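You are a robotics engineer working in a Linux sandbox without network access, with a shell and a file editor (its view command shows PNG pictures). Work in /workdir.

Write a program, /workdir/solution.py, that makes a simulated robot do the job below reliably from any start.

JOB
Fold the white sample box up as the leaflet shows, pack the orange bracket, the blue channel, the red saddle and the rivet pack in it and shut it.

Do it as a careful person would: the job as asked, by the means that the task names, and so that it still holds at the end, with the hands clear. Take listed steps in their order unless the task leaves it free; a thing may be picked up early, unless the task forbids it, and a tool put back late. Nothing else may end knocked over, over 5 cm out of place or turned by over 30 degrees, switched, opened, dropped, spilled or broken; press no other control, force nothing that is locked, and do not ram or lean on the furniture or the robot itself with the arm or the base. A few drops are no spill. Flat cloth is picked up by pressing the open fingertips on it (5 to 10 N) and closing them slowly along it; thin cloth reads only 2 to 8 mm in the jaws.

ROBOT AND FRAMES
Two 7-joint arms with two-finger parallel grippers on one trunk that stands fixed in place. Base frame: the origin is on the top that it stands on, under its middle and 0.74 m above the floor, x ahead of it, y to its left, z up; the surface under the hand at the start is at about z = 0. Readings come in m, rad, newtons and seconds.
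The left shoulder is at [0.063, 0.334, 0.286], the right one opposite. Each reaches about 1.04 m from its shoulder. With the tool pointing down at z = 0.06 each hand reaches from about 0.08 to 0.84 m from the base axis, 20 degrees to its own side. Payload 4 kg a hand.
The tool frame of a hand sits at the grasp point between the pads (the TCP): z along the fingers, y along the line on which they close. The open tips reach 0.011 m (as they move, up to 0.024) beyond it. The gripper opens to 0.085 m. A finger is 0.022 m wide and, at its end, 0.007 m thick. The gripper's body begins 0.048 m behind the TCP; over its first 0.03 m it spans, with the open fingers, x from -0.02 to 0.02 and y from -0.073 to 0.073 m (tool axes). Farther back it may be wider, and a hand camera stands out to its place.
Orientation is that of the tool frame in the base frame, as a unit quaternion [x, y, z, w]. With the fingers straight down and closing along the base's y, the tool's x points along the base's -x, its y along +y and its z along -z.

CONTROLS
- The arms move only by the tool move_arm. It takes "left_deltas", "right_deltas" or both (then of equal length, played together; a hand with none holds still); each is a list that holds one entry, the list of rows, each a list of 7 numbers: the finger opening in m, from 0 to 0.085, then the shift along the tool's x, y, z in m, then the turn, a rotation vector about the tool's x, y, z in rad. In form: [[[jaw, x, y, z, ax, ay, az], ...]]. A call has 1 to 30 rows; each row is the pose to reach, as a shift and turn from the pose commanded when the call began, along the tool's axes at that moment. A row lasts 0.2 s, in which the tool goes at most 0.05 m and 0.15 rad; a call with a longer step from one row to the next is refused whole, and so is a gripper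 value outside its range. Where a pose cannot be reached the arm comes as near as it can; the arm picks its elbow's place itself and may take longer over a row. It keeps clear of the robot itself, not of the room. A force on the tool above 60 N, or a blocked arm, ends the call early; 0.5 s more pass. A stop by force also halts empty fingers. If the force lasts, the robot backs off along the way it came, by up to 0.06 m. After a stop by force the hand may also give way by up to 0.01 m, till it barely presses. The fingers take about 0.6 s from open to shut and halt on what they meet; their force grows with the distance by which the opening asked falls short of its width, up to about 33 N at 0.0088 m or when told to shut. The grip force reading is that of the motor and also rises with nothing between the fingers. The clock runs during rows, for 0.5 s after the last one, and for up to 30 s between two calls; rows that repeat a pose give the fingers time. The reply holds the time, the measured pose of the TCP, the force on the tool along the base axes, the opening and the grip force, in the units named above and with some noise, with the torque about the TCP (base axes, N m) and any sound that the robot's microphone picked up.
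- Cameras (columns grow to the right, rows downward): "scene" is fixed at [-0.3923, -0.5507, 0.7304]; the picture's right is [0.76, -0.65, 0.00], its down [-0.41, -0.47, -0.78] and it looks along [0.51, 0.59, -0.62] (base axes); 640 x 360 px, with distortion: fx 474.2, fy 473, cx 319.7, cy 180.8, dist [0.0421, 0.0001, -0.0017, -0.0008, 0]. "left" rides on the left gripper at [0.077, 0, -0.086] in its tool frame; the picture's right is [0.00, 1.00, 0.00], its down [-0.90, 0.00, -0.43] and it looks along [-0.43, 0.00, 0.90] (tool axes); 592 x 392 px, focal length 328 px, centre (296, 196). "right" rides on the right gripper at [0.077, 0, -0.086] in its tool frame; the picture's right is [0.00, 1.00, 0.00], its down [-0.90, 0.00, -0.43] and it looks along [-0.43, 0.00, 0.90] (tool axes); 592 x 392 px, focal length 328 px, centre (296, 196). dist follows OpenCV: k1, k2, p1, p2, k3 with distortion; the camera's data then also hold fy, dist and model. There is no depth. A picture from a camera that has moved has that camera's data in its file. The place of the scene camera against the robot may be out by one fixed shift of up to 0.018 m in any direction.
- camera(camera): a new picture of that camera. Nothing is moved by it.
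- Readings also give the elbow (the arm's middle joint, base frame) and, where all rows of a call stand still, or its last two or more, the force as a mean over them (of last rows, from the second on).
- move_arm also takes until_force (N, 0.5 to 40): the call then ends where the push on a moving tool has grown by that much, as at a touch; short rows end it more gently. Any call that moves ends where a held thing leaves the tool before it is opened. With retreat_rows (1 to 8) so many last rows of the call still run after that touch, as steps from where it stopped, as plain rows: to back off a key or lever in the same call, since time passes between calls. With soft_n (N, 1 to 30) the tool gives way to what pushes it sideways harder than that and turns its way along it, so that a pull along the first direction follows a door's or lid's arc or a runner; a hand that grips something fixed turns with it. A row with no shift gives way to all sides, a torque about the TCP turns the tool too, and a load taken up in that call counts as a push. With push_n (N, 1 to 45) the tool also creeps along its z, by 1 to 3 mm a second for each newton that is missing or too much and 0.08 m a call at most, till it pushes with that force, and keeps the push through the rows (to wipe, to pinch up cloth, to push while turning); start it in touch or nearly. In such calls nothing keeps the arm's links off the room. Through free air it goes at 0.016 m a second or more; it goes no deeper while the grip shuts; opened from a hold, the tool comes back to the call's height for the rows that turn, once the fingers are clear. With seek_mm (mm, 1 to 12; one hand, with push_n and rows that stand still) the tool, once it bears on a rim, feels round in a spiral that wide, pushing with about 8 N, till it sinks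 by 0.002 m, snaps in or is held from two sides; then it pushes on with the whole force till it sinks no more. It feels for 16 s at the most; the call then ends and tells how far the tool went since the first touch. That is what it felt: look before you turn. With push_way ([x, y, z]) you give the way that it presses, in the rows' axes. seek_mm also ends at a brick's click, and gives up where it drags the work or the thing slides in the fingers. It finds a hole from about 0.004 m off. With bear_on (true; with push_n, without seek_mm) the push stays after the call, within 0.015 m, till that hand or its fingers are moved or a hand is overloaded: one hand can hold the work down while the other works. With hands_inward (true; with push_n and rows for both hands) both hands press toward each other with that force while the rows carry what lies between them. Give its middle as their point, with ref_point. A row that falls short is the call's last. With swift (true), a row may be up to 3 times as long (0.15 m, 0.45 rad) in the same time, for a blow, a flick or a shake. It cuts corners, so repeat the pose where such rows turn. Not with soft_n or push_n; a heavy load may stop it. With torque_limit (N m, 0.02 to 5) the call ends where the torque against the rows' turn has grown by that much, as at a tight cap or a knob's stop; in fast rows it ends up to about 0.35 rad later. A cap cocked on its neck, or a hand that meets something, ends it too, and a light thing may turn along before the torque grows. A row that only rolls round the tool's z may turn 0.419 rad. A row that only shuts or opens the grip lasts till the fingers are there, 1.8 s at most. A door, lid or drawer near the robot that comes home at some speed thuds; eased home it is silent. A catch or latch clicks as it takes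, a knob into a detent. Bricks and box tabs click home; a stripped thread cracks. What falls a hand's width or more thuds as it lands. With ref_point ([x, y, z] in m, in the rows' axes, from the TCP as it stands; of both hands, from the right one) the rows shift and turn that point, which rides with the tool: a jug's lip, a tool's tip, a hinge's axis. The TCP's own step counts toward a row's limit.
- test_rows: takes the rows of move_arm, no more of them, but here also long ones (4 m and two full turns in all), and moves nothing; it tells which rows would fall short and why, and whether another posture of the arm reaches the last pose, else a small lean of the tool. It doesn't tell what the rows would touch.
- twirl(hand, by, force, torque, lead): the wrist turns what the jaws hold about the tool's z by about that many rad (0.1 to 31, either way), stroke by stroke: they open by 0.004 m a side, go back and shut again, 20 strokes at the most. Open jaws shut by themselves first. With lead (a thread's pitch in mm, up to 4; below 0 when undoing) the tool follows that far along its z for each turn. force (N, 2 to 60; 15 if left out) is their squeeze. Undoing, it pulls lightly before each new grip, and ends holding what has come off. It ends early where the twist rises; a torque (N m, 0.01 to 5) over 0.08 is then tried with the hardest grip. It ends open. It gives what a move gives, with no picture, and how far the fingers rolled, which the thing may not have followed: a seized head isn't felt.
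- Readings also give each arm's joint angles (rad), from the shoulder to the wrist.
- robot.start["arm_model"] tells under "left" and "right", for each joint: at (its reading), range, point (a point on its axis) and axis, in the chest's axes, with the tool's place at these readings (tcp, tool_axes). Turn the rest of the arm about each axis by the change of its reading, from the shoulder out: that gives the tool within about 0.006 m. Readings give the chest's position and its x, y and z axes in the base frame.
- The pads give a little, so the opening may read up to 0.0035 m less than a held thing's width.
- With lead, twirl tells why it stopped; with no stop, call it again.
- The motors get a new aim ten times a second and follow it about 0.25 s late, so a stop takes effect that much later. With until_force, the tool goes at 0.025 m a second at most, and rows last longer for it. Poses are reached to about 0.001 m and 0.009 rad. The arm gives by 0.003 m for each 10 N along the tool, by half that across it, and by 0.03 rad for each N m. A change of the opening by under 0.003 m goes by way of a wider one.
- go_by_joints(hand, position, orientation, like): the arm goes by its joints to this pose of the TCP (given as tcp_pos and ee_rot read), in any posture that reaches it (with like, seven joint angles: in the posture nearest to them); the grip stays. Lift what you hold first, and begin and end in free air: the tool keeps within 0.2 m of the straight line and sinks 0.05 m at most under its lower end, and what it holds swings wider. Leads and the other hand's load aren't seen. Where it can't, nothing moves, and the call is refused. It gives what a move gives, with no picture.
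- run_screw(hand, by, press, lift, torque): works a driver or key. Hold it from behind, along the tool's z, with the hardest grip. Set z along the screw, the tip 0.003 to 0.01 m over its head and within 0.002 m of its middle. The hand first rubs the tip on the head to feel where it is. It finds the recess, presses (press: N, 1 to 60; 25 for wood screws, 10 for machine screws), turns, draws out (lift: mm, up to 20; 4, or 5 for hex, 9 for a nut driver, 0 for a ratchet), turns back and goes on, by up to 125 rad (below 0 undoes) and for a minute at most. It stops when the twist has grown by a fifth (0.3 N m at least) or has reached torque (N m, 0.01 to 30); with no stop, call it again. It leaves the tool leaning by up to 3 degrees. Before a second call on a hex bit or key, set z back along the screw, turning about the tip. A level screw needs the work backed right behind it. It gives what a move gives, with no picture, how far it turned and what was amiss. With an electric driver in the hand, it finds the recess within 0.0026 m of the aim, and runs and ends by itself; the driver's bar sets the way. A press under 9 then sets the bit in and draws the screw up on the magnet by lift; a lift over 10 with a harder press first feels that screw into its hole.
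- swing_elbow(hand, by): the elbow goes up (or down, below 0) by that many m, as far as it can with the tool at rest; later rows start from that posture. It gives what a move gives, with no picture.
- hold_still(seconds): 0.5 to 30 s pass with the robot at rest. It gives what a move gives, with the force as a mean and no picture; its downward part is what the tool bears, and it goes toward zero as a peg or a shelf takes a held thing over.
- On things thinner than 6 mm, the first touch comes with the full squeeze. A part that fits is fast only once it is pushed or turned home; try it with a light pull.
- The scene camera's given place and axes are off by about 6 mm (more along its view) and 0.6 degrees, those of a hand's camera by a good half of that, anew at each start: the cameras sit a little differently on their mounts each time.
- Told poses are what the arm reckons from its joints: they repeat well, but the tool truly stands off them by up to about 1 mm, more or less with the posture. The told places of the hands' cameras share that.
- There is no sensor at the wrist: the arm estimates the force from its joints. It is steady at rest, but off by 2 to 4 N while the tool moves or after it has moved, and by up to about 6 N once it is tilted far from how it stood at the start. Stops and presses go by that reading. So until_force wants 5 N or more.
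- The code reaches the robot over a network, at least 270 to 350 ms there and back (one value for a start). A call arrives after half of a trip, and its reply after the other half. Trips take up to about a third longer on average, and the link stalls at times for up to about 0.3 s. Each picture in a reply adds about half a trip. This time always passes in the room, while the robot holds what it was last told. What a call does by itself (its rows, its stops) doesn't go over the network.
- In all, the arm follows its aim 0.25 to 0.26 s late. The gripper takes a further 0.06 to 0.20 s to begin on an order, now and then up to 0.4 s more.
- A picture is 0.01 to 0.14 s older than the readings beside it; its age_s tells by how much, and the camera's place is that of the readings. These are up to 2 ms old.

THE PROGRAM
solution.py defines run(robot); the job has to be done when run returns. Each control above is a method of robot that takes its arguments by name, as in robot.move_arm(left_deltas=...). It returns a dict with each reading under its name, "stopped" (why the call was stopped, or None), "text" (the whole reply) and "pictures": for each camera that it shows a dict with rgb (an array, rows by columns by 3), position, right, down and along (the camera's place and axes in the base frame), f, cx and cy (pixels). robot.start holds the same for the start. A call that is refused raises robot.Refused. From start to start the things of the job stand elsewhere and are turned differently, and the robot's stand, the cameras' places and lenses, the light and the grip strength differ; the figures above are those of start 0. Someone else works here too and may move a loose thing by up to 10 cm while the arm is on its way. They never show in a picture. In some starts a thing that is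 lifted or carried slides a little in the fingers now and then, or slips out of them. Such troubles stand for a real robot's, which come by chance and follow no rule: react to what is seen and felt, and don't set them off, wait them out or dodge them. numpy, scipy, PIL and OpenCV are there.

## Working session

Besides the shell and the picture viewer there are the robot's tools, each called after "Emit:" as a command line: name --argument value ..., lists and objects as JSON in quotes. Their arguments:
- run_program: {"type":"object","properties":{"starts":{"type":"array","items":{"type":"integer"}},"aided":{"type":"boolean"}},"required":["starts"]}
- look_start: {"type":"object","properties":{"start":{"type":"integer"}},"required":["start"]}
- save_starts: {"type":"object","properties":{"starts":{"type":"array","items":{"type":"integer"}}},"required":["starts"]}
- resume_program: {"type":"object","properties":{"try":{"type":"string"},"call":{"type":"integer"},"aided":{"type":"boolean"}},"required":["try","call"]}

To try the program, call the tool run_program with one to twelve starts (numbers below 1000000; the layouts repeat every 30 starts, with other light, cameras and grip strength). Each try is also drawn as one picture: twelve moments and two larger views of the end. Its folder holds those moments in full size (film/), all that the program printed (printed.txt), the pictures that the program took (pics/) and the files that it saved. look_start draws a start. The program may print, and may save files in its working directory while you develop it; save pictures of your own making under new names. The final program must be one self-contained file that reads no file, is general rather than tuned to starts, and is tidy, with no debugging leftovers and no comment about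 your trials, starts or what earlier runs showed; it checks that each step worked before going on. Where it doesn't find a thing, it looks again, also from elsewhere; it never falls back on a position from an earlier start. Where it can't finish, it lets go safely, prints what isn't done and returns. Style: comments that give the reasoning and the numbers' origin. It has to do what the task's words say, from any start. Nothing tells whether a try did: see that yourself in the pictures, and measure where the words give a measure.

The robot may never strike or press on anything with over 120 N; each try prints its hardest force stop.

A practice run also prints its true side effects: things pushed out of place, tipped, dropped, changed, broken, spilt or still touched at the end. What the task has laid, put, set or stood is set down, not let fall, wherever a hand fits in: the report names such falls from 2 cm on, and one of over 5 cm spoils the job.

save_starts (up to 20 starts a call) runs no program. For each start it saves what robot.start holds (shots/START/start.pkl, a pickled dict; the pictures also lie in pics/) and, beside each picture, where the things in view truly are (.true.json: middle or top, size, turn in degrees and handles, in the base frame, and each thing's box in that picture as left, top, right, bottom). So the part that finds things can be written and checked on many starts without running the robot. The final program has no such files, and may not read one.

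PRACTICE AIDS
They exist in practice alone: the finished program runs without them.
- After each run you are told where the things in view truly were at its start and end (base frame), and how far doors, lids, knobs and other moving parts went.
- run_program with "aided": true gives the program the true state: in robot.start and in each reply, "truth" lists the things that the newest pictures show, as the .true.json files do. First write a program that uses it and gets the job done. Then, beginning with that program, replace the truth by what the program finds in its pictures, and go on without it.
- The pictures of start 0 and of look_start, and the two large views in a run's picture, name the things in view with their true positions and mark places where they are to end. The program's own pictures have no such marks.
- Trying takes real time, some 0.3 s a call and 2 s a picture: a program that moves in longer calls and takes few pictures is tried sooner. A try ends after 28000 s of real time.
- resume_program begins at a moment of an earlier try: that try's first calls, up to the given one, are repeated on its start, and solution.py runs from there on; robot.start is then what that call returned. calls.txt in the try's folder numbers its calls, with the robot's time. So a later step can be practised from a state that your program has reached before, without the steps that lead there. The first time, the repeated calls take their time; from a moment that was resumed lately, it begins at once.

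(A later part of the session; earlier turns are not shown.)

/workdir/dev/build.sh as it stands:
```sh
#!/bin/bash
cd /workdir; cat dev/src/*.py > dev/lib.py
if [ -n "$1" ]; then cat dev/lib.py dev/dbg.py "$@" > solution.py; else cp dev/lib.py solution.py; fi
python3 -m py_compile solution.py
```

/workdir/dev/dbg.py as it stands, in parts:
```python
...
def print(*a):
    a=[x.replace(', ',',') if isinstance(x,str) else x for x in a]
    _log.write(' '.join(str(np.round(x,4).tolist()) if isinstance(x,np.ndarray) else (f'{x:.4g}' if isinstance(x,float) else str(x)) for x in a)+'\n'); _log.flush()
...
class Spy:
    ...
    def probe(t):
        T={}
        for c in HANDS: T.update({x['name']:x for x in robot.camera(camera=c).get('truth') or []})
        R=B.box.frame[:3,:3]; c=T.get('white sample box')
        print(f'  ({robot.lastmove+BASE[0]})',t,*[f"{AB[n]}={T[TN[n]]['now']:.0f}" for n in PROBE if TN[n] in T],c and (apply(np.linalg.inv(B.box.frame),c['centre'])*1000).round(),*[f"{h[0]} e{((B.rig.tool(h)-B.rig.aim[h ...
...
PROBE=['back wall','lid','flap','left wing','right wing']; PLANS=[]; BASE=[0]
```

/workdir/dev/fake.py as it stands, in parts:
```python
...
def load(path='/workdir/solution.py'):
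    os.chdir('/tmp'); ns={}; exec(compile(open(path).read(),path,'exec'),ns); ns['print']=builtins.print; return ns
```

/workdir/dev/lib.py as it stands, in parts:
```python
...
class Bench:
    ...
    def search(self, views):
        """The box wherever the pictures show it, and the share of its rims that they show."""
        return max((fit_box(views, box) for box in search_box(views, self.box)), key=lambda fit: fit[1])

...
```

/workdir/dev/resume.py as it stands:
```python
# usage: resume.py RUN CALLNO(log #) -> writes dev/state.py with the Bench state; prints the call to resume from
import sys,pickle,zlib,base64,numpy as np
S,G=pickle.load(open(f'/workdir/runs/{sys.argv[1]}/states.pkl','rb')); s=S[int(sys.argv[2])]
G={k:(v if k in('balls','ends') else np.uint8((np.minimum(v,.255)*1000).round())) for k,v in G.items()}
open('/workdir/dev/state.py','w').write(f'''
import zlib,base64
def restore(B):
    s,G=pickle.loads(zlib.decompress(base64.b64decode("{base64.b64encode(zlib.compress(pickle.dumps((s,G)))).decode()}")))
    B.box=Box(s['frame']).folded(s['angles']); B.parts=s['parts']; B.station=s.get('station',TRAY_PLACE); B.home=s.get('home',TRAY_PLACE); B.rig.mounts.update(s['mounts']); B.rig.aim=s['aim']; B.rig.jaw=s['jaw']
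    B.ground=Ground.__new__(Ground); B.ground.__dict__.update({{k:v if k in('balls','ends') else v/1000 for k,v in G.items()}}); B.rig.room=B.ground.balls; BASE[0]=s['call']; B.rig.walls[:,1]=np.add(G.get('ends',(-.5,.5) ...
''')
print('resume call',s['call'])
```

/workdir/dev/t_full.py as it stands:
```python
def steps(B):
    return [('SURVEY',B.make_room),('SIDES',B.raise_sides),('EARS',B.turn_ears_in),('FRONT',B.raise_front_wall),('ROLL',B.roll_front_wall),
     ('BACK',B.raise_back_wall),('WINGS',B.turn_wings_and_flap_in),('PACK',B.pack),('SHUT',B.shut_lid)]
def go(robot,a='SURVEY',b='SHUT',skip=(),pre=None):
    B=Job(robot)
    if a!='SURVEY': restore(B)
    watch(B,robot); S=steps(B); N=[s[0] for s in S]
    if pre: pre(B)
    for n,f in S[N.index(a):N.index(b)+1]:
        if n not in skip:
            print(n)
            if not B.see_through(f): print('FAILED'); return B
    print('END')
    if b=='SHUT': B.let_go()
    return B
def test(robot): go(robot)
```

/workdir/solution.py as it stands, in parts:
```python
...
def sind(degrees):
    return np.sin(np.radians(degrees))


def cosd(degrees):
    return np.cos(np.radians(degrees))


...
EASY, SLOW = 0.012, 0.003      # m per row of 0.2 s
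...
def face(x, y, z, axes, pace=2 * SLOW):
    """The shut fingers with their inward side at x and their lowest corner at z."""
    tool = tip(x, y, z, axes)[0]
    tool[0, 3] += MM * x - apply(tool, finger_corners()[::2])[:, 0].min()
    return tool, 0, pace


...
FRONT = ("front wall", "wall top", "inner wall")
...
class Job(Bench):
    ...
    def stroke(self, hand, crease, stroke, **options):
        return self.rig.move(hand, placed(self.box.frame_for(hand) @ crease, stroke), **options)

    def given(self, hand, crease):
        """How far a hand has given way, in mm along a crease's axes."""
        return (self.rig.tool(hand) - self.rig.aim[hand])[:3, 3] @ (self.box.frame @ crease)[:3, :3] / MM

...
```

View /workdir/v/a.png

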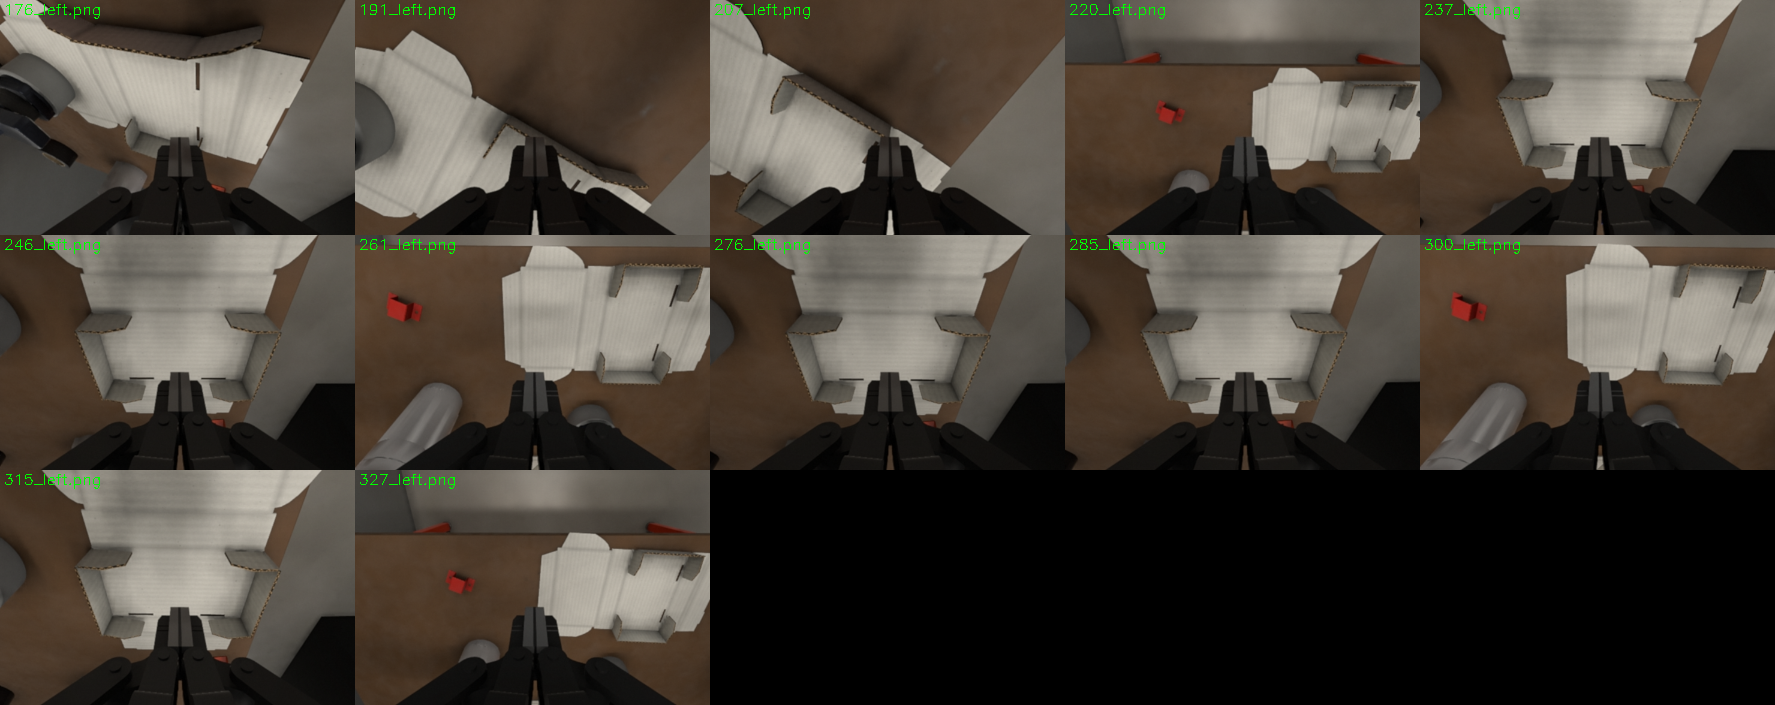

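```bash
cd /workdir && sed -n '/FRONT/,/ROLL/p' runs/081_start17/log.txt; sed -n 1,60p dev/src/50_strokes.py
```

```text
FRONT
#169 t473 box 219,8,178 s0.96 e-0.3-0.4-0.1
#177 t491 box 234,-60,90 s0.92 e-0.6+0.4-0.0
#182 t510 box 234,-61,90 s0.98 e-1.0+0.4+0.1
#196 t554 box 234,-59,90 s0.95 e-0.4+0.6+0.4 IW=-3/-1
#200 t573 box 234,-59,90 s0.98 e-0.8+0.2+0.0
#214 t616 box 233,-58,89 s0.95 e-0.8+0.1-0.0
#218 t635 box 234,-58,89 s0.97 e-0.8-0.1+0.1
#232 t678 box 233,-56,89 s0.96 e-1.1+0.1+0.1 WT=1/2
#236 t698 box 233,-56,89 s0.95 e-1.5+0.1+0.1
#250 t741 box 233,-55,89 s0.95 e-0.7+0.3+0.3 FW=9/8 WT=1/4 IW=-1/-1
#254 t760 box 233,-55,89 s0.97 e-1.0+0.2+0.1
#268 t803 box 233,-53,88 s0.95 e-0.5+0.2+0.0 FW=44/43 WT=1/7 IW=6/1
ROLL
# ---------------------------------------------------------------- strokes
# A stroke is a list of (tool pose, jaw, pace). Those below are given in a crease's frame: origin
# on the table under the crease, x outward over the flat panel, z up; lengths are in mm.
# Open fingers curl at a push on their backs, so the card is pushed with the shut fingers' narrow
# side. A crease springs back to about 0.55 of the angle that it was held at, so a panel that is
# to stand by itself is folded to some 150 degrees, held for 3 s and let back slowly.

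EDGE_AXES = [hand_axes(way, (0, lean)) for lean in (0, 12, -12) for way in (0, 180)]
DWELL = 15      # rows


def tip(x, y, z, axes, pace=2 * SLOW):
    return tip_at(MM * np.array([x, y, z]), axes), 0, pace


def face(x, y, z, axes, pace=2 * SLOW):
    """The shut fingers with their inward side at x and their lowest corner at z."""
    tool = tip(x, y, z, axes)[0]
    tool[0, 3] += MM * x - apply(tool, finger_corners()[::2])[:, 0].min()
    return tool, 0, pace


def corner(x, z, axes, side, pace=2 * SLOW):
    """The shut fingers with the inward (side -1) or outward (1) edge of their tips at x and z."""
    edge = axes @ [0.011 * side * np.sign(axes[0, 0]), 0, tip_length(0)]
    return pose(MM * np.array([x, 0, z]) - edge, axes), 0, pace


def middle(x, y, z, axes, jaw=0):
    """The point midway between the fingertips at a place, with an opening in mm."""
    return pose(MM * np.array([x, y, z]) - axes[:, 2] * tip_length(jaw * MM), axes), jaw * MM, 2 * SLOW


def holding(x, ys=(0,), leans=(15, 25, 35), asides=(0, -40, 40, -80, 80)):
    """Ways to hold the card down behind a crease, leaning away from the other hand."""
    return [[tip(x, y, CARD, hand_axes(way, (-lean * cosd(aside), lean * sind(aside))))]
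            for lean in leans for y in ys for aside in asides for way in (180, 110, 250)]


def fold_up(axes, length, over):
    """Folds a panel that already stands off the table to an angle, and lets it come back."""
    def on_back(angle, radius):
        cos, sin = cosd(angle), sind(angle)
        return face(radius * cos + HALF * sin, 0, HALF + radius * sin - HALF * cos, axes)

    # Up to square the fingers' side bears on the panel's edge, which is 0.28 of its length above their tips.
    stroke = [face(length + 5, 0, 0.5, axes, EASY)] + [
        face(length * cosd(a) + HALF * sind(a) - np.interp(a, (25, 60), (3, 0.6)), 0, length * (sind(a) - 0.28), axes)
        for a in np.linspace(17, 92, 12)]
    stroke += [on_back(a, length - 6.5) for a in np.linspace(92, min(over, 125), 5)]
    stroke += [tip(length * cosd(over) + 3, 0, length * sind(over), axes) if over > 125 else stroke[-1]] * DWELL
    return stroke + [on_back(a, length - 8.5) for a in np.linspace(over - 8, 0.42 * over, 12)]


def fold_ear(way, lean, end, start, over):
    """Sweeps an ear of a standing side round and lets it back; end is the sign of its crease's y.

    The fingers push low down, where the base keeps the side from giving way. As the ear still
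    levers the side out a little, they finish with a push on the side.
    """
```

```bash
cd /workdir && cp solution.py dev/solution_088.py && python3 dev/resume.py 081_start17 182 && cat > dev/t.py <<'E'
SQ=(6.2,3.5)
def test(robot):
    def pre(B):
        PROBE[:]=[*FRONT]; it=iter(SQ)
        def lift(hand,crease,axes,length,_):
            squeeze=next(it); print('squeeze',squeeze,np.round(axes[:,[0,2]].T,2))
            B.stroke(hand, crease, [face(length + 6, 0, 6, axes, 2 * EASY), face(length + 5, 0, 1, axes, SLOW),
                                   face(length + 1, 0, 0.6, axes, SLOW), face(length, 0, -0.6, axes, SLOW)]); B.probe('touch')
            B.stroke(hand, crease, [face(length - squeeze, 0, -0.4, axes, SLOW)]); B.probe('sq')
            radius = length - squeeze + np.clip(B.given(hand, crease)[0] - squeeze, -4, 4)
            for a in (0,1.1,2.2,3.3,4.4,6.6,8.8,13):
                B.stroke(hand, crease, [face(radius * cosd(a), 0, radius * sind(a) - 0.4, axes)]); B.probe(f'a{a}')
            B.stroke(hand, crease, [face(radius * cosd(a), 0, radius * sind(a) - 0.4, axes) for a in np.linspace(15, 53, 18)] + [face(length + 6, 0, 18, axes, EASY)])
        B.lift_edge=lift
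    go(robot,'FRONT','FRONT',pre=pre)
E
dev/build.sh dev/state.py dev/t_full.py dev/t.py
```

```text
resume call 180
```

Emit:
resume_program --try "081_start17" --call 180 --aided true

```text
start 17: the program ran to its end; ended at 675 s after 100 calls; force stops 0; side effects: pk box is still touched; picture: runs/089_start17/film.png
truly, at the start (base frame, m): white sample box middle [0.226, 0.102, 0.002], turned 97.0 degrees; orange bracket middle [0.153, -0.082, 0.014], turned 37.0 degrees; white sample box inside top [0.225, 0.102, 0.003], turned 97.0 degrees; blue channel middle [0.186, -0.197, 0.012], turned -148.0 degrees; red saddle middle [0.25, 0.316, 0.012], turned 173.0 degrees; rivet pack middle [0.017, -0.187, 0.012], turned 101.0 degrees; white sample box left front ear middle [0.32, -0.003, 0.002], turned to 0.0 degrees (shut 90.0, open 0.0); white sample box left side middle [0.241, -0.014, 0.002], turned to 0.0 degrees (shut 90.0, open 0.0); white sample box right front ear middle [0.291, 0.227, 0.002], turned to 0.0 degrees (shut 90.0, open 0.0); white sample box inner wall middle [0.349, 0.117, 0.002], turned to -0.0 degrees (shut 90.0, open 0.0); white sample box wall top middle [0.327, 0.114, 0.002], turned to -0.0 degrees (shut 90.0, open 0.0); white sample box front wall middle [0.304, 0.112, 0.002], turned to -0.0 degrees (shut 90.0, open 0.0); white sample box left back ear middle [0.163, -0.023, 0.002], turned to 0.0 degrees (shut 90.0, open 0.0); white sample box right side middle [0.212, 0.217, 0.002], turned to 0.0 degrees (shut 90.0, open 0.0)
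truly, at the end (base frame, m): white sample box middle [0.234, -0.057, 0.001], turned -1.0 degrees; orange bracket middle [0.307, -0.252, 0.014], turned 36.0 degrees; white sample box inside top [0.234, -0.055, 0.003], turned -1.0 degrees; red saddle middle [0.25, 0.316, 0.012], turned 173.0 degrees; rivet pack middle [0.214, -0.284, 0.012], turned 100.0 degrees; white sample box back wall middle [0.235, 0.022, 0.001], turned to 0.3 degrees (shut 90.0, open 0.0); white sample box left back ear middle [0.158, 0.001, 0.023], turned to 88.0 degrees (shut 90.0, open 0.0); white sample box right back ear middle [0.311, 0.0, 0.023], turned to 84.5 degrees (shut 90.0, open 0.0); white sample box left side middle [0.135, -0.056, 0.021], turned to 83.2 degrees (shut 90.0, open 0.0); white sample box right side middle [0.333, -0.058, 0.021], turned to 83.2 degrees (shut 90.0, open 0.0); white sample box lid middle [0.236, 0.096, 0.002], turned to -0.2 degrees (shut 90.0, open 0.0); white sample box front wall middle [0.233, -0.135, 0.002], turned to 0.1 degrees (shut 90.0, open 0.0); white sample box right front ear middle [0.308, -0.114, 0.024], turned to 88.1 degrees (shut 90.0, open 0.0); white sample box left front ear middle [0.158, -0.114, 0.024], turned to 84.7 degrees (shut 90.0, open 0.0); white sample box inner wall middle [0.232, -0.181, 0.002], turned to 0.1 degrees (shut 90.0, open 0.0); white sample box wall top middle [0.233, -0.158, 0.002], turned to -0.0 degrees (shut 90.0, open 0.0)
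truly, parts that move: white sample box left front ear turns from 90 (shut) to 0 (open) degrees: 0 at the start, -30.6 to 150 on the way, 84.7 at the end; white sample box left side turns from 90 (shut) to 0 (open) degrees: 0 at the start, 0 to 147.2 on the way, 83.2 at the end; white sample box right front ear turns from 90 (shut) to 0 (open) degrees: 0 at the start, -30.5 to 155.2 on the way, 88.1 at the end; white sample box inner wall turns from 90 (shut) to 0 (open) degrees: -0 at the start, -0 to 5.6 on the way, 0.1 at the end; white sample box wall top turns from 90 (shut) to 0 (open) degrees: -0 at the start, -0.2 to 6.3 on the way, -0 at the end; white sample box front wall turns from 90 (shut) to 0 (open) degrees: -0 at the start, -0.1 to 7.7 on the way, 0.1 at the end; white sample box left back ear turns from 90 (shut) to 0 (open) degrees: 0 at the start, -30.8 to 155.1 on the way, 88 at the end; white sample box right side turns from 90 (shut) to 0 (open) degrees: 0 at the start, -0.1 to 147.1 on the way, 83.2 at the end
```

```bash
cd /workdir && cat $(ls -d runs/* | tail -1)/log.txt
```

```text
FRONT
#184 t512 box 234,-61,90 s0.97 e-1.0+0.3+0.1 LS=84/83 RS=83/83 LB=87/88 LF=86/0 RB=84/84 RF=89/88
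squeeze 6.2 [[1.0, 0.0, 0.0], [0.0, -0.21, -0.98]]
  (187) touch FW=-0 WT=-0 IW=0 [1.0, -0.0, 1.0] l e[0.0,0.0,10.0] F[5,4,28] r e[-0.5,0.5,0.3] F[-2,-1,2]
  (190) sq FW=-0 WT=-0 IW=0 [2.0, -0.0, 1.0] l e[0.6,-0.1,9.9] F[8,4,29] r e[-5.4,1.1,0.2] F[-14,-2,3]
  (193) a0 FW=-0 WT=-0 IW=0 [2.0, -0.0, 1.0] l e[1.3,-0.0,10.0] F[7,5,30] r e[-5.5,1.5,0.2] F[-16,-2,2]
  (196) a1.1 FW=0 WT=0 IW=0 [3.0, -0.0, 1.0] l e[1.8,-0.1,10.0] F[8,4,32] r e[-5.0,1.3,-0.5] F[-14,-1,1]
  (199) a2.2 FW=1 WT=1 IW=0 [3.0, -0.0, 1.0] l e[2.0,-0.5,10.1] F[8,4,31] r e[-4.8,1.5,-0.2] F[-13,-2,1]
  (202) a3.3 FW=2 WT=1 IW=1 [3.0, -0.0, 1.0] l e[2.2,-0.5,10.1] F[9,4,31] r e[-4.5,1.6,-0.2] F[-13,-2,0]
  (205) a4.4 FW=2 WT=2 IW=2 [3.0, -0.0, 1.0] l e[2.3,-0.6,10.1] F[8,4,31] r e[-4.4,1.7,-0.8] F[-13,-1,0]
  (208) a6.6 FW=3 WT=3 IW=2 [3.0, -0.0, 1.0] l e[2.4,-0.6,10.1] F[9,4,31] r e[-4.3,1.6,-0.7] F[-10,-3,0]
  (211) a8.8 FW=4 WT=4 IW=4 [3.0, -0.0, 1.0] l e[2.4,-0.6,10.1] F[9,4,31] r e[-4.0,1.5,0.1] F[-11,-2,0]
  (214) a13 FW=6 WT=6 IW=6 [3.0, -0.0, 1.0] l e[2.4,-0.7,10.1] F[10,4,31] r e[-4.0,1.7,-0.3] F[-10,-2,1]
#227 t572 box 234,-58,90 s0.95 e-0.7+0.7-0.2 WT=2/0 IW=-4/0 LF=86/85
#231 t591 box 234,-59,90 s0.97 e-0.8+0.3-0.1
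squeeze 3.5 [[1.0, 0.0, 0.0], [0.0, -0.21, -0.98]]
  (234) touch FW=0 WT=-0 IW=-0 [1.0, -0.0, 1.0] l e[0.0,0.0,10.0] F[5,3,29] r e[-0.1,-0.1,0.2] F[0,-1,-1]
  (237) sq FW=0 WT=-0 IW=-0 [1.0, -0.0, 1.0] l e[0.0,-0.1,10.0] F[6,3,29] r e[-3.4,0.1,-0.1] F[-8,-3,0]
  (240) a0 FW=0 WT=-0 IW=-0 [1.0, -0.0, 1.0] l e[0.1,-0.1,10.0] F[6,3,30] r e[-3.3,0.3,-0.1] F[-10,-3,1]
  (243) a1.1 FW=1 WT=0 IW=-0 [1.0, -0.0, 1.0] l e[0.2,-0.1,10.0] F[6,4,30] r e[-3.1,0.3,-0.6] F[-10,-3,0]
  (246) a2.2 FW=1 WT=1 IW=0 [1.0, -0.0, 1.0] l e[0.4,-0.1,10.0] F[6,3,30] r e[-3.0,0.5,-0.4] F[-10,-3,0]
  (249) a3.3 FW=2 WT=1 IW=1 [1.0, -0.0, 1.0] l e[0.4,-0.2,10.0] F[6,4,30] r e[-2.9,0.6,-0.1] F[-7,-1,-1]
  (252) a4.4 FW=3 WT=1 IW=1 [1.0, -0.0, 1.0] l e[0.5,-0.2,10.0] F[6,4,31] r e[-2.9,0.5,-0.6] F[-6,-2,-1]
  (255) a6.6 FW=4 WT=3 IW=2 [2.0, -0.0, 1.0] l e[0.5,-0.2,10.0] F[7,4,30] r e[-2.7,0.4,-0.1] F[-7,-2,0]
  (258) a8.8 FW=5 WT=3 IW=3 [2.0, -0.0, 1.0] l e[0.5,-0.2,10.0] F[7,3,31] r e[-2.6,0.6,0.2] F[-5,-1,-1]
  (261) a13 FW=8 WT=5 IW=4 [2.0, -0.0, 1.0] l e[0.6,-0.6,9.9] F[7,3,30] r e[-2.6,0.3,0.0] F[-7,-2,-1]
#274 t651 box 234,-57,89 s0.95 e-0.3-0.0-0.0 FW=2/0 WT=0/0
#278 t669 box 234,-58,89 s0.96 e-1.2-0.1+0.3
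Traceback (most recent call last):
  File "solution.py",line 1936,in run
  File "solution.py",line 2044,in test
  File "solution.py",line 2025,in go
  File "solution.py",line 1872,in see_through
  File "solution.py",line 1686,in raise_front_wall
  File "solution.py",line 2035,in lift
StopIteration
```

```bash
cd /workdir && cat > v/chk16.py <<'E'
import sys,glob,pickle,re,numpy as np,collections
from scipy.spatial.transform import Rotation as R
tot=collections.defaultdict(lambda:[0,0])
for f in sorted(glob.glob('/workdir/runs/0*/log.txt')):
    r=f.split('/')[3]
    if r<'070' or r[:3] in('080','083','084','085','086','089'): continue
    L=open(f).read()
    if 'SURVEY' not in L or 'ROLL' not in L: continue
    try: C={c[0]:c for c in pickle.load(open(f.replace('log.txt','calls.pkl'),'rb'))}; P=pickle.load(open(f.replace('log.txt','pics.pkl'),'rb'))
    except Exception: continue
    L2=open(f.replace('log.','log2.')).read().splitlines()
    def ang(n,d):
        T={}
        for p in (P[::-1] if d>0 else P):
            if 0<(p[0]-n)*d<15: T.update({t['name'][17:]:t.get('now') for t in p[3] or [] if t.get('now') is not None})
        return T
    for a,b,names in (('SIDES','EARS',('left side','right side')),('FRONT','ROLL',('front wall',)),('WINGS','PACK',('left lid wing','right lid wing','lid flap'))):
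        if b not in L: continue
        seg=L[L.index(a):L.index(b)]
        ns=[int(x) for x in re.findall(r'#(\d+) ',seg)]
        for l in L2:
            m=re.match(r'#(\d+) t\d+ (\w) n(\d+) ',l); n=int(m[1])
            if ns[0]<=n<=ns[-1] and m[3]=='5':
                h={'l':'left','r':'right'}[m[2]]; M=R.from_quat(C[n][3][h+'_ee_rot']).as_matrix()
                lean=np.degrees(np.arccos(-M[2,2])); A,B=ang(n,-1),ang(n,1)
                ok=any(B.get(k,0)>25 and A.get(k,0)<15 for k in names)
                kind=a if a!='WINGS' or min(A.get(k,0) for k in names[:2])<60 else 'FLAP'
                t=tot[kind,h,'lean' if lean>7 else 'upright']; t[0]+=ok; t[1]+=1
for k in sorted(tot): print(k,tot[k])
E
python3 v/chk16.py
```

```text
('FLAP', 'left', 'lean') [27, 32]
('FLAP', 'left', 'upright') [1, 1]
('FLAP', 'right', 'lean') [8, 21]
('FRONT', 'left', 'lean') [5, 14]
('FRONT', 'left', 'upright') [13, 22]
('FRONT', 'right', 'lean') [10, 26]
('FRONT', 'right', 'upright') [12, 18]
('SIDES', 'left', 'lean') [33, 33]
('SIDES', 'right', 'lean') [47, 55]
('WINGS', 'left', 'lean') [14, 25]
('WINGS', 'left', 'upright') [26, 26]
('WINGS', 'right', 'lean') [17, 22]
('WINGS', 'right', 'upright') [21, 21]
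```

```bash
cd /workdir && sed -i 's/for a in (0,1.1,2.2,3.3,4.4,6.6,8.8,13):/for a in (6,13,16,19,22,25,28,32,36):/; s/np.linspace(15, 53, 18)/np.linspace(38, 53, 8)/; s/; B.probe(.touch.)//' dev/t.py && dev/build.sh dev/state.py dev/t_full.py dev/t.py
```

```text
(no output)
```

Emit:
resume_program --try "081_start17" --call 180 --aided true

```text
start 17: the program ran to its end; ended at 675 s after 102 calls; force stops 0; side effects: pk box is still touched; picture: runs/090_start17/film.png
truly, at the start (base frame, m): white sample box middle [0.226, 0.102, 0.002], turned 97.0 degrees; orange bracket middle [0.153, -0.082, 0.014], turned 37.0 degrees; white sample box inside top [0.225, 0.102, 0.003], turned 97.0 degrees; blue channel middle [0.186, -0.197, 0.012], turned -148.0 degrees; red saddle middle [0.25, 0.316, 0.012], turned 173.0 degrees; rivet pack middle [0.017, -0.187, 0.012], turned 101.0 degrees; white sample box left front ear middle [0.32, -0.003, 0.002], turned to 0.0 degrees (shut 90.0, open 0.0); white sample box left side middle [0.241, -0.014, 0.002], turned to 0.0 degrees (shut 90.0, open 0.0); white sample box right front ear middle [0.291, 0.227, 0.002], turned to 0.0 degrees (shut 90.0, open 0.0); white sample box inner wall middle [0.349, 0.117, 0.002], turned to -0.0 degrees (shut 90.0, open 0.0); white sample box wall top middle [0.327, 0.114, 0.002], turned to -0.0 degrees (shut 90.0, open 0.0); white sample box front wall middle [0.304, 0.112, 0.002], turned to -0.0 degrees (shut 90.0, open 0.0); white sample box left back ear middle [0.163, -0.023, 0.002], turned to 0.0 degrees (shut 90.0, open 0.0); white sample box right side middle [0.212, 0.217, 0.002], turned to 0.0 degrees (shut 90.0, open 0.0)
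truly, at the end (base frame, m): white sample box middle [0.234, -0.057, 0.001], turned 0.0 degrees; orange bracket middle [0.307, -0.252, 0.014], turned 36.0 degrees; white sample box inside top [0.234, -0.056, 0.003], turned 0.0 degrees; red saddle middle [0.25, 0.316, 0.012], turned 173.0 degrees; rivet pack middle [0.214, -0.284, 0.012], turned 100.0 degrees; white sample box back wall middle [0.235, 0.021, 0.001], turned to 0.3 degrees (shut 90.0, open 0.0); white sample box left back ear middle [0.158, -0.001, 0.023], turned to 88.0 degrees (shut 90.0, open 0.0); white sample box right back ear middle [0.311, 0.0, 0.023], turned to 84.5 degrees (shut 90.0, open 0.0); white sample box left side middle [0.135, -0.057, 0.021], turned to 83.2 degrees (shut 90.0, open 0.0); white sample box lid middle [0.235, 0.095, 0.002], turned to -0.1 degrees (shut 90.0, open 0.0); white sample box right side middle [0.333, -0.058, 0.021], turned to 83.2 degrees (shut 90.0, open 0.0); white sample box left front ear middle [0.159, -0.115, 0.024], turned to 84.7 degrees (shut 90.0, open 0.0); white sample box front wall middle [0.234, -0.136, 0.002], turned to 0.2 degrees (shut 90.0, open 0.0); white sample box right front ear middle [0.309, -0.114, 0.024], turned to 88.1 degrees (shut 90.0, open 0.0); white sample box inner wall middle [0.234, -0.182, 0.002], turned to 0.0 degrees (shut 90.0, open 0.0); white sample box wall top middle [0.234, -0.159, 0.002], turned to -0.2 degrees (shut 90.0, open 0.0)
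truly, parts that move: white sample box left front ear turns from 90 (shut) to 0 (open) degrees: 0 at the start, 0 to 84.8 on the way, 84.7 at the end; white sample box left side turns from 90 (shut) to 0 (open) degrees: 0 at the start, 0 to 83.2 on the way, 83.2 at the end; white sample box right front ear turns from 90 (shut) to 0 (open) degrees: 0 at the start, 0 to 88.2 on the way, 88.1 at the end; white sample box inner wall turns from 90 (shut) to 0 (open) degrees: -0 at the start, -0.3 to 12 on the way, 0 at the end; white sample box wall top turns from 90 (shut) to 0 (open) degrees: -0 at the start, -0.5 to 13.3 on the way, -0.2 at the end; white sample box front wall turns from 90 (shut) to 0 (open) degrees: -0 at the start, -0.1 to 13 on the way, 0.2 at the end; white sample box left back ear turns from 90 (shut) to 0 (open) degrees: 0 at the start, 0 to 88.1 on the way, 88 at the end; white sample box right side turns from 90 (shut) to 0 (open) degrees: 0 at the start, 0 to 83.4 on the way, 83.2 at the end
```

```bash
cd /workdir && head -26 runs/090_start17/log.txt | sed 's/\[[-0-9., ]*\] l e/ l e/'
```

```text
FRONT
#184 t512 box 234,-61,90 s0.97 e-1.1+0.4+0.1 LS=84/83 RS=83/83 LB=87/88 LF=86/85 RB=84/84 RF=89/88
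squeeze 6.2 [[1.0, 0.0, 0.0], [0.0, -0.21, -0.98]]
  (188) sq FW=-0 WT=-0 IW=0  l e[0.5,-0.1,10.0] F[7,4,29] r e[-5.4,0.6,-0.1] F[-15,-2,2]
  (191) a6 FW=3 WT=3 IW=2  l e[1.3,-0.3,9.8] F[8,5,29] r e[-5.1,1.2,-0.9] F[-13,-2,1]
  (194) a13 FW=6 WT=7 IW=6  l e[1.5,-0.3,9.8] F[8,5,30] r e[-4.6,1.3,-0.2] F[-12,0,1]
  (197) a16 FW=7 WT=8 IW=7  l e[1.5,-0.3,9.8] F[8,4,30] r e[-4.3,1.4,0.0] F[-11,-1,0]
  (200) a19 FW=9 WT=9 IW=8  l e[1.6,-0.4,9.8] F[8,5,30] r e[-4.4,1.4,0.4] F[-10,0,0]
  (203) a22 FW=11 WT=10 IW=9  l e[1.6,-0.4,9.8] F[8,5,30] r e[-4.4,1.3,0.2] F[-9,-1,1]
  (206) a25 FW=12 WT=12 IW=11  l e[1.6,-0.4,9.8] F[8,5,30] r e[-3.7,0.9,-0.1] F[-10,-1,1]
  (209) a28 FW=13 WT=13 IW=12  l e[1.7,-0.4,9.8] F[8,5,30] r e[-3.2,1.3,0.4] F[-7,-1,1]
  (212) a32 FW=1 WT=-0 IW=-0  l e[1.6,-0.5,9.8] F[8,5,30] r e[-0.1,0.2,0.3] F[-1,0,0]
  (215) a36 FW=1 WT=-0 IW=-0  l e[1.5,-0.5,9.8] F[9,4,31] r e[-0.0,-0.0,0.2] F[0,0,0]
#228 t572 box 234,-59,90 s0.96 e-0.7+0.3+0.1 WT=2/0 IW=-5/0
#232 t590 box 234,-59,90 s0.98 e-0.8+0.3-0.0
squeeze 3.5 [[1.0, 0.0, 0.0], [0.0, -0.21, -0.98]]
  (236) sq FW=0 WT=-0 IW=-0  l e[0.0,-0.1,10.0] F[5,4,29] r e[-3.2,0.4,-0.2] F[-8,-1,1]
  (239) a6 FW=4 WT=2 IW=2  l e[0.0,-0.2,10.0] F[6,4,29] r e[-3.3,0.3,-0.5] F[-7,-2,-1]
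  (242) a13 FW=8 WT=5 IW=4  l e[0.1,-0.2,10.0] F[6,4,30] r e[-2.9,0.2,0.0] F[-5,-3,0]
  (245) a16 FW=9 WT=6 IW=6  l e[0.1,-0.2,10.0] F[6,4,30] r e[-2.9,0.4,0.1] F[-4,-2,1]
  (248) a19 FW=11 WT=8 IW=7  l e[0.1,-0.3,10.0] F[6,4,30] r e[-2.9,0.2,0.1] F[-4,-2,1]
  (251) a22 FW=12 WT=9 IW=8  l e[0.2,-0.3,10.0] F[6,4,30] r e[-2.9,0.5,-0.6] F[-5,-1,0]
  (254) a25 FW=0 WT=-0 IW=0  l e[0.2,-0.3,10.0] F[6,4,30] r e[0.2,-0.4,-0.3] F[2,-1,0]
  (257) a28 FW=0 WT=-0 IW=0  l e[0.1,-0.3,10.0] F[6,3,29] r e[-0.0,-0.6,0.1] F[2,-1,-1]
  (260) a32 FW=0 WT=-0 IW=0  l e[0.1,-0.4,10.0] F[7,3,30] r e[0.0,0.3,0.2] F[2,0,-1]
  (263) a36 FW=0 WT=-0 IW=0  l e[0.0,-0.4,10.0] F[7,3,29] r e[-0.0,-0.2,0.7] F[2,0,0]
```

```bash
cd /workdir && cat > v/chk17.py <<'E'
import sys,glob,pickle,re,numpy as np
for f in sorted(glob.glob('/workdir/runs/0*/log.txt')):
    r=f.split('/')[3]
    if r[:3] not in('079','081','082'): continue
    L=open(f).read()
    if 'BACK' not in L: continue
    C=pickle.load(open(f.replace('log.txt','calls.pkl'),'rb')); P=pickle.load(open(f.replace('log.txt','pics.pkl'),'rb'))
    seg=L[L.index('ROLL'):L.index('BACK')]; n1=[int(x) for x in re.findall(r'#(\d+) ',seg)][-1]
    L2=[l for l in open(f.replace('log.','log2.')).read().splitlines() if n1-13<int(re.match(r'#(\d+)',l)[1])<n1 and ' n1 ' in l]
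    cl={c[0]:c[3]['text'].count('click') for c in C}
    wt=[(p[0],t['now']) for p in P for t in p[3] or [] if t['name'].endswith('wall top')]
    print(r,*[f"{eval(re.search(r'F(\[.*?\])',l)[1])[2]:.0f}N{'*'*cl[int(re.match(r'#(\d+)',l)[1])]}" for l in L2],'WT after',next(w for n,w in wt if n>=n1-1),'end',wt[-1][1])
E
python3 v/chk17.py 2>&1 | tail -30
```

```text
079_start33 34N** 40N 46N WT after 88.0 end 87.1
079_start36 33N 40N** 45N WT after 85.8 end 85.2
079_start39 36N** 40N 49N WT after 86.7 end 85.7
079_start44 36N 41N** 48N WT after 86.2 end 85.4
079_start50 41N 45N** WT after 79.5 end 78.5
079_start52 34N** 41N 46N WT after 88.5 end 87.9
079_start53 39N 43N** 49N WT after 85.6 end 84.9
079_start56 38N** 45N WT after 85.5 end 84.8
079_start57 36N** 42N 46N WT after 88.0 end 87.1
079_start72 41N** 46N WT after 85.8 end 85.0
079_start75 36N 44N** WT after 82.4 end 81.5
079_start81 37N 40N** 47N WT after 85.1 end 84.5
081_start1 35N** 41N 46N WT after 86.9 end 86.0
081_start15 41N** 46N WT after 86.7 end 79.5
081_start17 35N** 44N 47N WT after 87.5 end 86.6
081_start18 36N** 42N 47N WT after 87.4 end 86.3
081_start24 40N 42N** 50N WT after 85.0 end 84.2
081_start25 36N** 41N 49N WT after 87.3 end 86.5
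081_start29 39N 42N** 49N WT after 85.9 end 85.2
081_start75 37N** 46N WT after 84.6 end 77.0
082_start15 44N** 49N WT after 87.8 end 86.7
082_start20 37N 42N** 48N WT after 85.3 end 84.6
082_start42 34N** 41N 47N WT after 87.8 end 87.0
082_start51 42N** 52N WT after 86.3 end 85.5
082_start75 36N** 42N 48N WT after 87.6 end 86.4
```

```bash
cd /workdir && cat dev/sub.py; grep -n "pairs" dev/src/*.py; cat dev/src/40_box.py dev/src/47_parts.py
```

```text
import glob
def sub(f,a,b):
    f=f if '/' in f else glob.glob(f'/workdir/dev/src/{f}*')[0]
    s=open(f).read(); assert s.count(a)==1,(f,a,s.count(a)); open(f,'w').write(s.replace(a,b))
def swap(f,a,b,new):
    "replace from a up to (not including) b"
    f=f if '/' in f else glob.glob(f'/workdir/dev/src/{f}*')[0]
    s=open(f).read(); i=s.index(a); j=s.index(b,i+1); open(f,'w').write(s[:i]+new+s[j:])
dev/src/60_job.py:36:    def take_up(self, crease, works, helps, height=ABOVE, pairs=0.0):
dev/src/60_job.py:48:        liking = np.linspace(0, -0.2, len(works))[:, None] + np.linspace(0, -0.1, len(helps)) - cramped + pairs
# ---------------------------------------------------------------- the box
# The blank is given lying flat, in mm: origin on the table under the base's middle, u toward the
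# lid, v to the left. The figures are measured from close pictures of the flat blank.

CARD = 3.0              # thickness; the creases bend about its middle
HALF = CARD / 2
WALL = 39.0             # height of the walls, from crease to crease or edge
EAR_AT = 55.7           # the ears' creases, from the middle of a side
ROLL_TOP, INNER = 7.0, 36.5
LID, WING, FLAP = 108.5, 30.3, 31.0

SIDES = {1: "left side", -1: "right side"}
WINGS = {1: "left wing", -1: "right wing"}
TABS = {1: "left tab", -1: "right tab"}
EARS = {(1, 1): "left back ear", (1, -1): "left front ear", (-1, 1): "right back ear", (-1, -1): "right front ear"}


class Panel:
    """A stiff piece of the card, joined to its parent by a crease."""

    def __init__(self, parent, crease, corners):
        self.parent = parent
        # The crease's frame: origin on the table, x outward over the panel, y along the crease.
        self.crease = on_table(crease[0] * MM, crease[1] * MM, crease[2])
        self.corners = cv2.convexHull(np.float32(corners))[:, 0].astype(float) * MM
        self.runs = np.roll(self.corners, -1, 0) - self.corners
        self.normals = unit(self.runs[:, ::-1] * [1, -1])
        spans = zip(self.corners.min(0), self.corners.max(0))
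        grid = itertools.product(*(np.linspace(low, high, int((high - low) / 0.014) + 2) for low, high in spans))
        self.balls = np.array([[u, v, HALF * MM, CARD * MM] for u, v in grid])

    def fold(self, degrees):
        return turn(-self.crease[:3, 1], degrees, self.crease[:3, 3] + UP * HALF * MM)

    def covers(self, points):
        return (points[:, :2] @ self.normals.T <= (self.corners * self.normals).sum(1)).all(1)


def make_panels():
    def both(*corners):
        return [(u, v * side) for u, v in corners for side in (1, -1)]

    panels = {
        "base": Panel(None, (59, 0, 180), both((-59, 96.5), (59, 96.5))),
        "front wall": Panel("base", (-59, 0, 180), both((-59, 97.5), (-98, 97.5))),
        "wall top": Panel("front wall", (-98, 0, 180), both((-98, 93.5), (-105, 93.5))),
        "inner wall": Panel("wall top", (-105, 0, 180), both((-105, 93.5), (-141.5, 90.5))),
        "back wall": Panel("base", (59, 0, 0), both((59, 96), (98, 96))),
        "lid": Panel("back wall", (98, 0, 0), both((98, 92.7), (206.5, 92.7))),
        "flap": Panel("lid", (206.5, 0, 0), both((206.5, 87.3), (237.4, 75.8)))}
    for s in (1, -1):
        panels[SIDES[s]] = Panel("base", (0, 96.5 * s, 90 * s),
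                                 [(u, v * s) for u in (-EAR_AT, EAR_AT) for v in (96.5, 135.5)])
        panels[TABS[s]] = Panel("inner wall", (-141.5, 52 * s, 180),
                                [(u, v * s) for u, v in ((-141.5, 35), (-145, 36), (-145, 68), (-141.5, 69))])
        wing = [(104.6, 92.7), (107.7, 101), (118.5, 112.5), (138, 123), (189, 123), (200.2, 92.7)]
        panels[WINGS[s]] = Panel("lid", (163, 92.7 * s, 90 * s), np.multiply(wing, (1, s)))
    for (s, end), name in EARS.items():
        tip = 104.3 - 1.4 * end
        ear = [(EAR_AT, 99), (tip, 99), (tip, 123.3), (85.3 - end, 133.3), (EAR_AT, 133.3)]
        panels[name] = Panel(SIDES[s], (EAR_AT * end, 116 * s, 90 - 90 * end), np.multiply(ear, (end, s)))
    return panels


PANELS = make_panels()


def on_blank(points):
    return np.any([panel.covers(points) for panel in PANELS.values()], 0)


def outline(name):
    """Points every 5 mm round a panel, the outward direction at each, and whether the card is cut there."""
    panel, points, outward = PANELS[name], [], []
    for corner, run, normal in zip(panel.corners, panel.runs, panel.normals):
        n = int(np.linalg.norm(run) / 0.005)
        points += [[*(corner + run * (k + 0.5) / n), HALF * MM] for k in range(n)]
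        outward += [[*normal, 0]] * n
    points, outward = np.array(points), np.array(outward)
    return points, outward, ~on_blank(points + outward * MM)


OUTLINES = {name: outline(name) for name in PANELS}


class Box:
    """Where the box lies and how far each crease is folded (degrees; 0 is flat, 90 square).

    The angle of the base is its tilt about the back crease. Each arm misjudges its own place by
    about 1 mm, so the left one finds the box shifted by split and the right one by the opposite.
    """

    def __init__(self, frame, angles=None, split=np.zeros(3)):
        self.frame, self.angles, self.split = frame, angles or dict.fromkeys(PANELS, 0.0), split

    def at(self, frame):
        return Box(frame, self.angles, self.split)

    def folded(self, angles):
        return Box(self.frame, {**self.angles, **angles}, self.split)

    def frame_for(self, hand):
        return pose(SIDE[hand] * self.split) @ self.frame

    def places(self):
        """For each panel, the motion from the flat blank to where it is now."""
        places = {}
        for name, panel in PANELS.items():
            place = places.get(panel.parent, self.frame)
            places[name] = place @ panel.fold(self.angles[name]) if self.angles[name] else place
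        return places

    def edges(self, names=PANELS):
        """Points round panels, the outward directions there, the panels' inner normals, and which are cut."""
        sets = []
        for name in names:
            place, (points, outward, cut) = self.places[name], OUTLINES[name]
            sets.append((apply(place, points), outward @ place[:3, :3].T, np.tile(place[:3, 2], (len(cut), 1)), cut))
        return [np.concatenate(column) for column in zip(*sets)]

    def balls(self, above=0.006):
        """The card above a height, as small balls."""
        balls = np.vstack([moved(self.places[name], panel.balls) for name, panel in PANELS.items()])
        return balls[balls[:, 2] > above]

    def sight(self, eye, points):
        """Tells for each point whether card lies in front of it, and whether card lies behind it."""
        front, behind = np.zeros((2, len(points)), bool)
        reach = np.linalg.norm(points - eye, axis=1)
        for name, place in self.places.items():
            start, ends = ((p - place[:3, 3]) @ place[:3, :3] for p in (eye, points))
            share = (HALF * MM - start[2]) / (ends[:, 2] - start[2] + 1e-9)
            hit = PANELS[name].covers(start + share[:, None] * (ends - start))
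            front |= hit & ((share - 1) * reach < -HALF * MM)
            behind |= hit & ((share - 1) * reach >= -HALF * MM)
        return front, behind


# ---------------------------------------------------------------- the parts and the table

def block(x, y, z):
    return list(itertools.product(x, y, z))


def filling(spans):
    """Small balls that fill a block."""
    radius = min(np.ptp(spans, axis=1).min() / 2, 5)
    rows = (np.linspace(low + radius, high - radius, int((high - low) / 9) + 1) for low, high in spans)
    return [(*place, radius) for place in block(*rows)]


class Part:
    """A part as blocks (mm) in its own frame: origin on the table under its middle, x along its length."""

    def __init__(self, hues, blocks, grips, slot):
        self.hues = hues            # the range of its median hue, in degrees
        self.grips = grips          # best first: closing direction (degrees), middle (y), width (mm)
        self.slot = pose(MM * np.array([4, slot, CARD]))      # its place in the box
        self.corners = MM * np.vstack([block(*spans) for spans in blocks])
        self.balls = MM * np.vstack([filling(spans) for spans in blocks])


# In the order of packing: the channel is best taken by its long sides, so it goes in while
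# there is room beside it. The slots leave 10 mm between the parts, and keep red and orange apart.
PARTS = {
    "blue channel": Part((205, 240), [((-30, 30), (-15, 15), (0, 24))],
                         [(90, 0, 30), (0, 9, 60), (0, -9, 60)], -23),
    "orange bracket": Part((5.5, 21), [((-25, 25), (-16, 16), (0, 2.5)), ((-25, 25), (13.5, 16), (0, 28))],
                           [(0, 8, 50), (90, 14.7, 2.5)], 62),
    "rivet pack": Part((36, 56), [((-27.5, 27.5), (-17, 17), (0, 24))],
                       [(0, 0, 55), (90, 0, 34)], 19),
    "red saddle": Part((-8, 5.5), [((-28, 28), (-15, 15), (0, 2.5)), ((-13.5, 13.5), (-15, 15), (0, 24))],
                       [(0, 0, 27), (90, 0, 30)], -63)}

COMPASS = np.transpose([cosd(np.arange(24) * 15), sind(np.arange(24) * 15)])


def blobs(view, part):
    """The patches of a part's colour and size: each one's rough place, and its extent all round.

    An extent does not count where the robot or the picture's border may have cut it short.
    """
    low, high = part.hues
    # The table has a hue of 26 and a saturation of up to 0.52; the parts have 0.4 under a sheen.
    vivid = view.colour > np.interp(np.abs(view.hue - 26), (6, 12, 60), (0.58, 0.37, 0.4))
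    mask = vivid & (view.hue > low - 6) & (view.hue < high + 6)
    count, labels, stats, middles = cv2.connectedComponentsWithStats(
        cv2.morphologyEx(np.uint8(mask), cv2.MORPH_OPEN, np.ones((3, 3))))
    for k in range(1, count):
        place = view.place(middles[k], 0.012)
        scale = (place - view.camera[:3, 3]) @ view.camera[:3, 2] / view.focal
        if stats[k, cv2.CC_STAT_AREA] > 80 and 0.018 < scale * np.sqrt(stats[k, cv2.CC_STAT_AREA]) < 0.07 \
                and low < np.median(view.hue[labels == k]) <= high:
            pixels = np.argwhere(labels == k)[:, ::-1]
            ends = pixels[(pixels @ COMPASS.T).argmax(0)]
            counts = sample(view.clear, ends[:, None] + 3 * COMPASS).min(1) > 0.9
            yield view, place, (ends * COMPASS).sum(1) + 0.7, counts


def find_part(views, name, box):
    """The frame at which a part's outline agrees with the pictures, or None."""
    part = PARTS[name]
    patches = [patch for view in views for patch in blobs(view, part)]
    groups = [[p for p in patches if np.linalg.norm(p[1] - patch[1]) < 0.03] for patch in patches]
    groups = [(sum(p[3].sum() for p in group), group) for group in groups]
    for _, group in sorted((g for g in groups if g[0] >= 15), key=lambda g: -g[0]):
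        floor = CARD * MM * PANELS["base"].covers(apply(np.linalg.inv(box.frame), [group[0][1]]))[0]

        def misses(x):
            corners = apply(raised(on_table(x[0] * MM, x[1] * MM, x[2]), floor), part.corners)
            return np.concatenate([((view.pixels(corners) @ COMPASS.T).max(0) - extent)[counts]
                                   for view, _, extent, counts in group])

        fit = min((least_squares(misses, [*group[0][1][:2] / MM, degrees], loss="soft_l1", max_nfev=20)
                   for degrees in range(20, 360, 60)), key=lambda fit: fit.cost)
        if np.median(np.abs(fit.fun)) < 4:
            return raised(on_table(fit.x[0] * MM, fit.x[1] * MM, fit.x[2]), floor)
    return None


def distances(mask):
    """For each cell of the map, how far it is to the nearest marked one."""
    return cv2.distanceTransform(np.uint8(~mask), cv2.DIST_L2, 5) * CELL


class Ground:
    """Where the table is bare, and what stands on it besides the things of the job."""

    def __init__(self, views, box, parts):
        table = table_map(views)
        flat = apply(np.linalg.inv(box.frame), MAP.reshape(-1, 3))
        ours = distances(on_blank(flat).reshape(MAP_SIZE)) < 0.01
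        for frame in parts:
            ours |= np.linalg.norm(MAP - frame[:3, 3], axis=2) < 0.05
        top = np.zeros(MAP_SIZE, np.uint8)
        seen = cv2.erode(np.uint8(table > 0.5), np.ones((7, 7)))
        cv2.fillConvexPoly(top, cv2.convexHull(np.argwhere(seen)[:, ::-1]), 1)
        strange = cv2.morphologyEx(np.uint8((table < -0.9) & ~ours) * top, cv2.MORPH_OPEN, np.ones((5, 5))) > 0
        self.ends = MAP[top > 0][:, 1].min(), MAP[top > 0][:, 1].max()
        self.free = distances(strange)
        self.bare = distances(cv2.medianBlur(np.uint8((table < 0.2) & ~ours | (top == 0)), 5) > 0)
        # Anything strange is taken to be shaped like the leaflet, a board that leans away from the
        # robot at 60 degrees and is 0.27 m high. It may also stand unseen behind the mast: one
        # huge ball keeps the arms in front of that slope.
        balls = [[-0.07 - 5 * sind(60), 0, -5 * cosd(60), 5]]
        for column, marks in zip(MAP.transpose(1, 0, 2)[::7], (strange & (MAP[..., 0] > 0)).T[::7]):
            for x, y, _ in column[marks][:45:5]:
                balls.append([x, y, (x - column[marks][0, 0]) * sind(60) / cosd(60) - 0.045, 0.03])
        self.balls = np.array(balls)
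```

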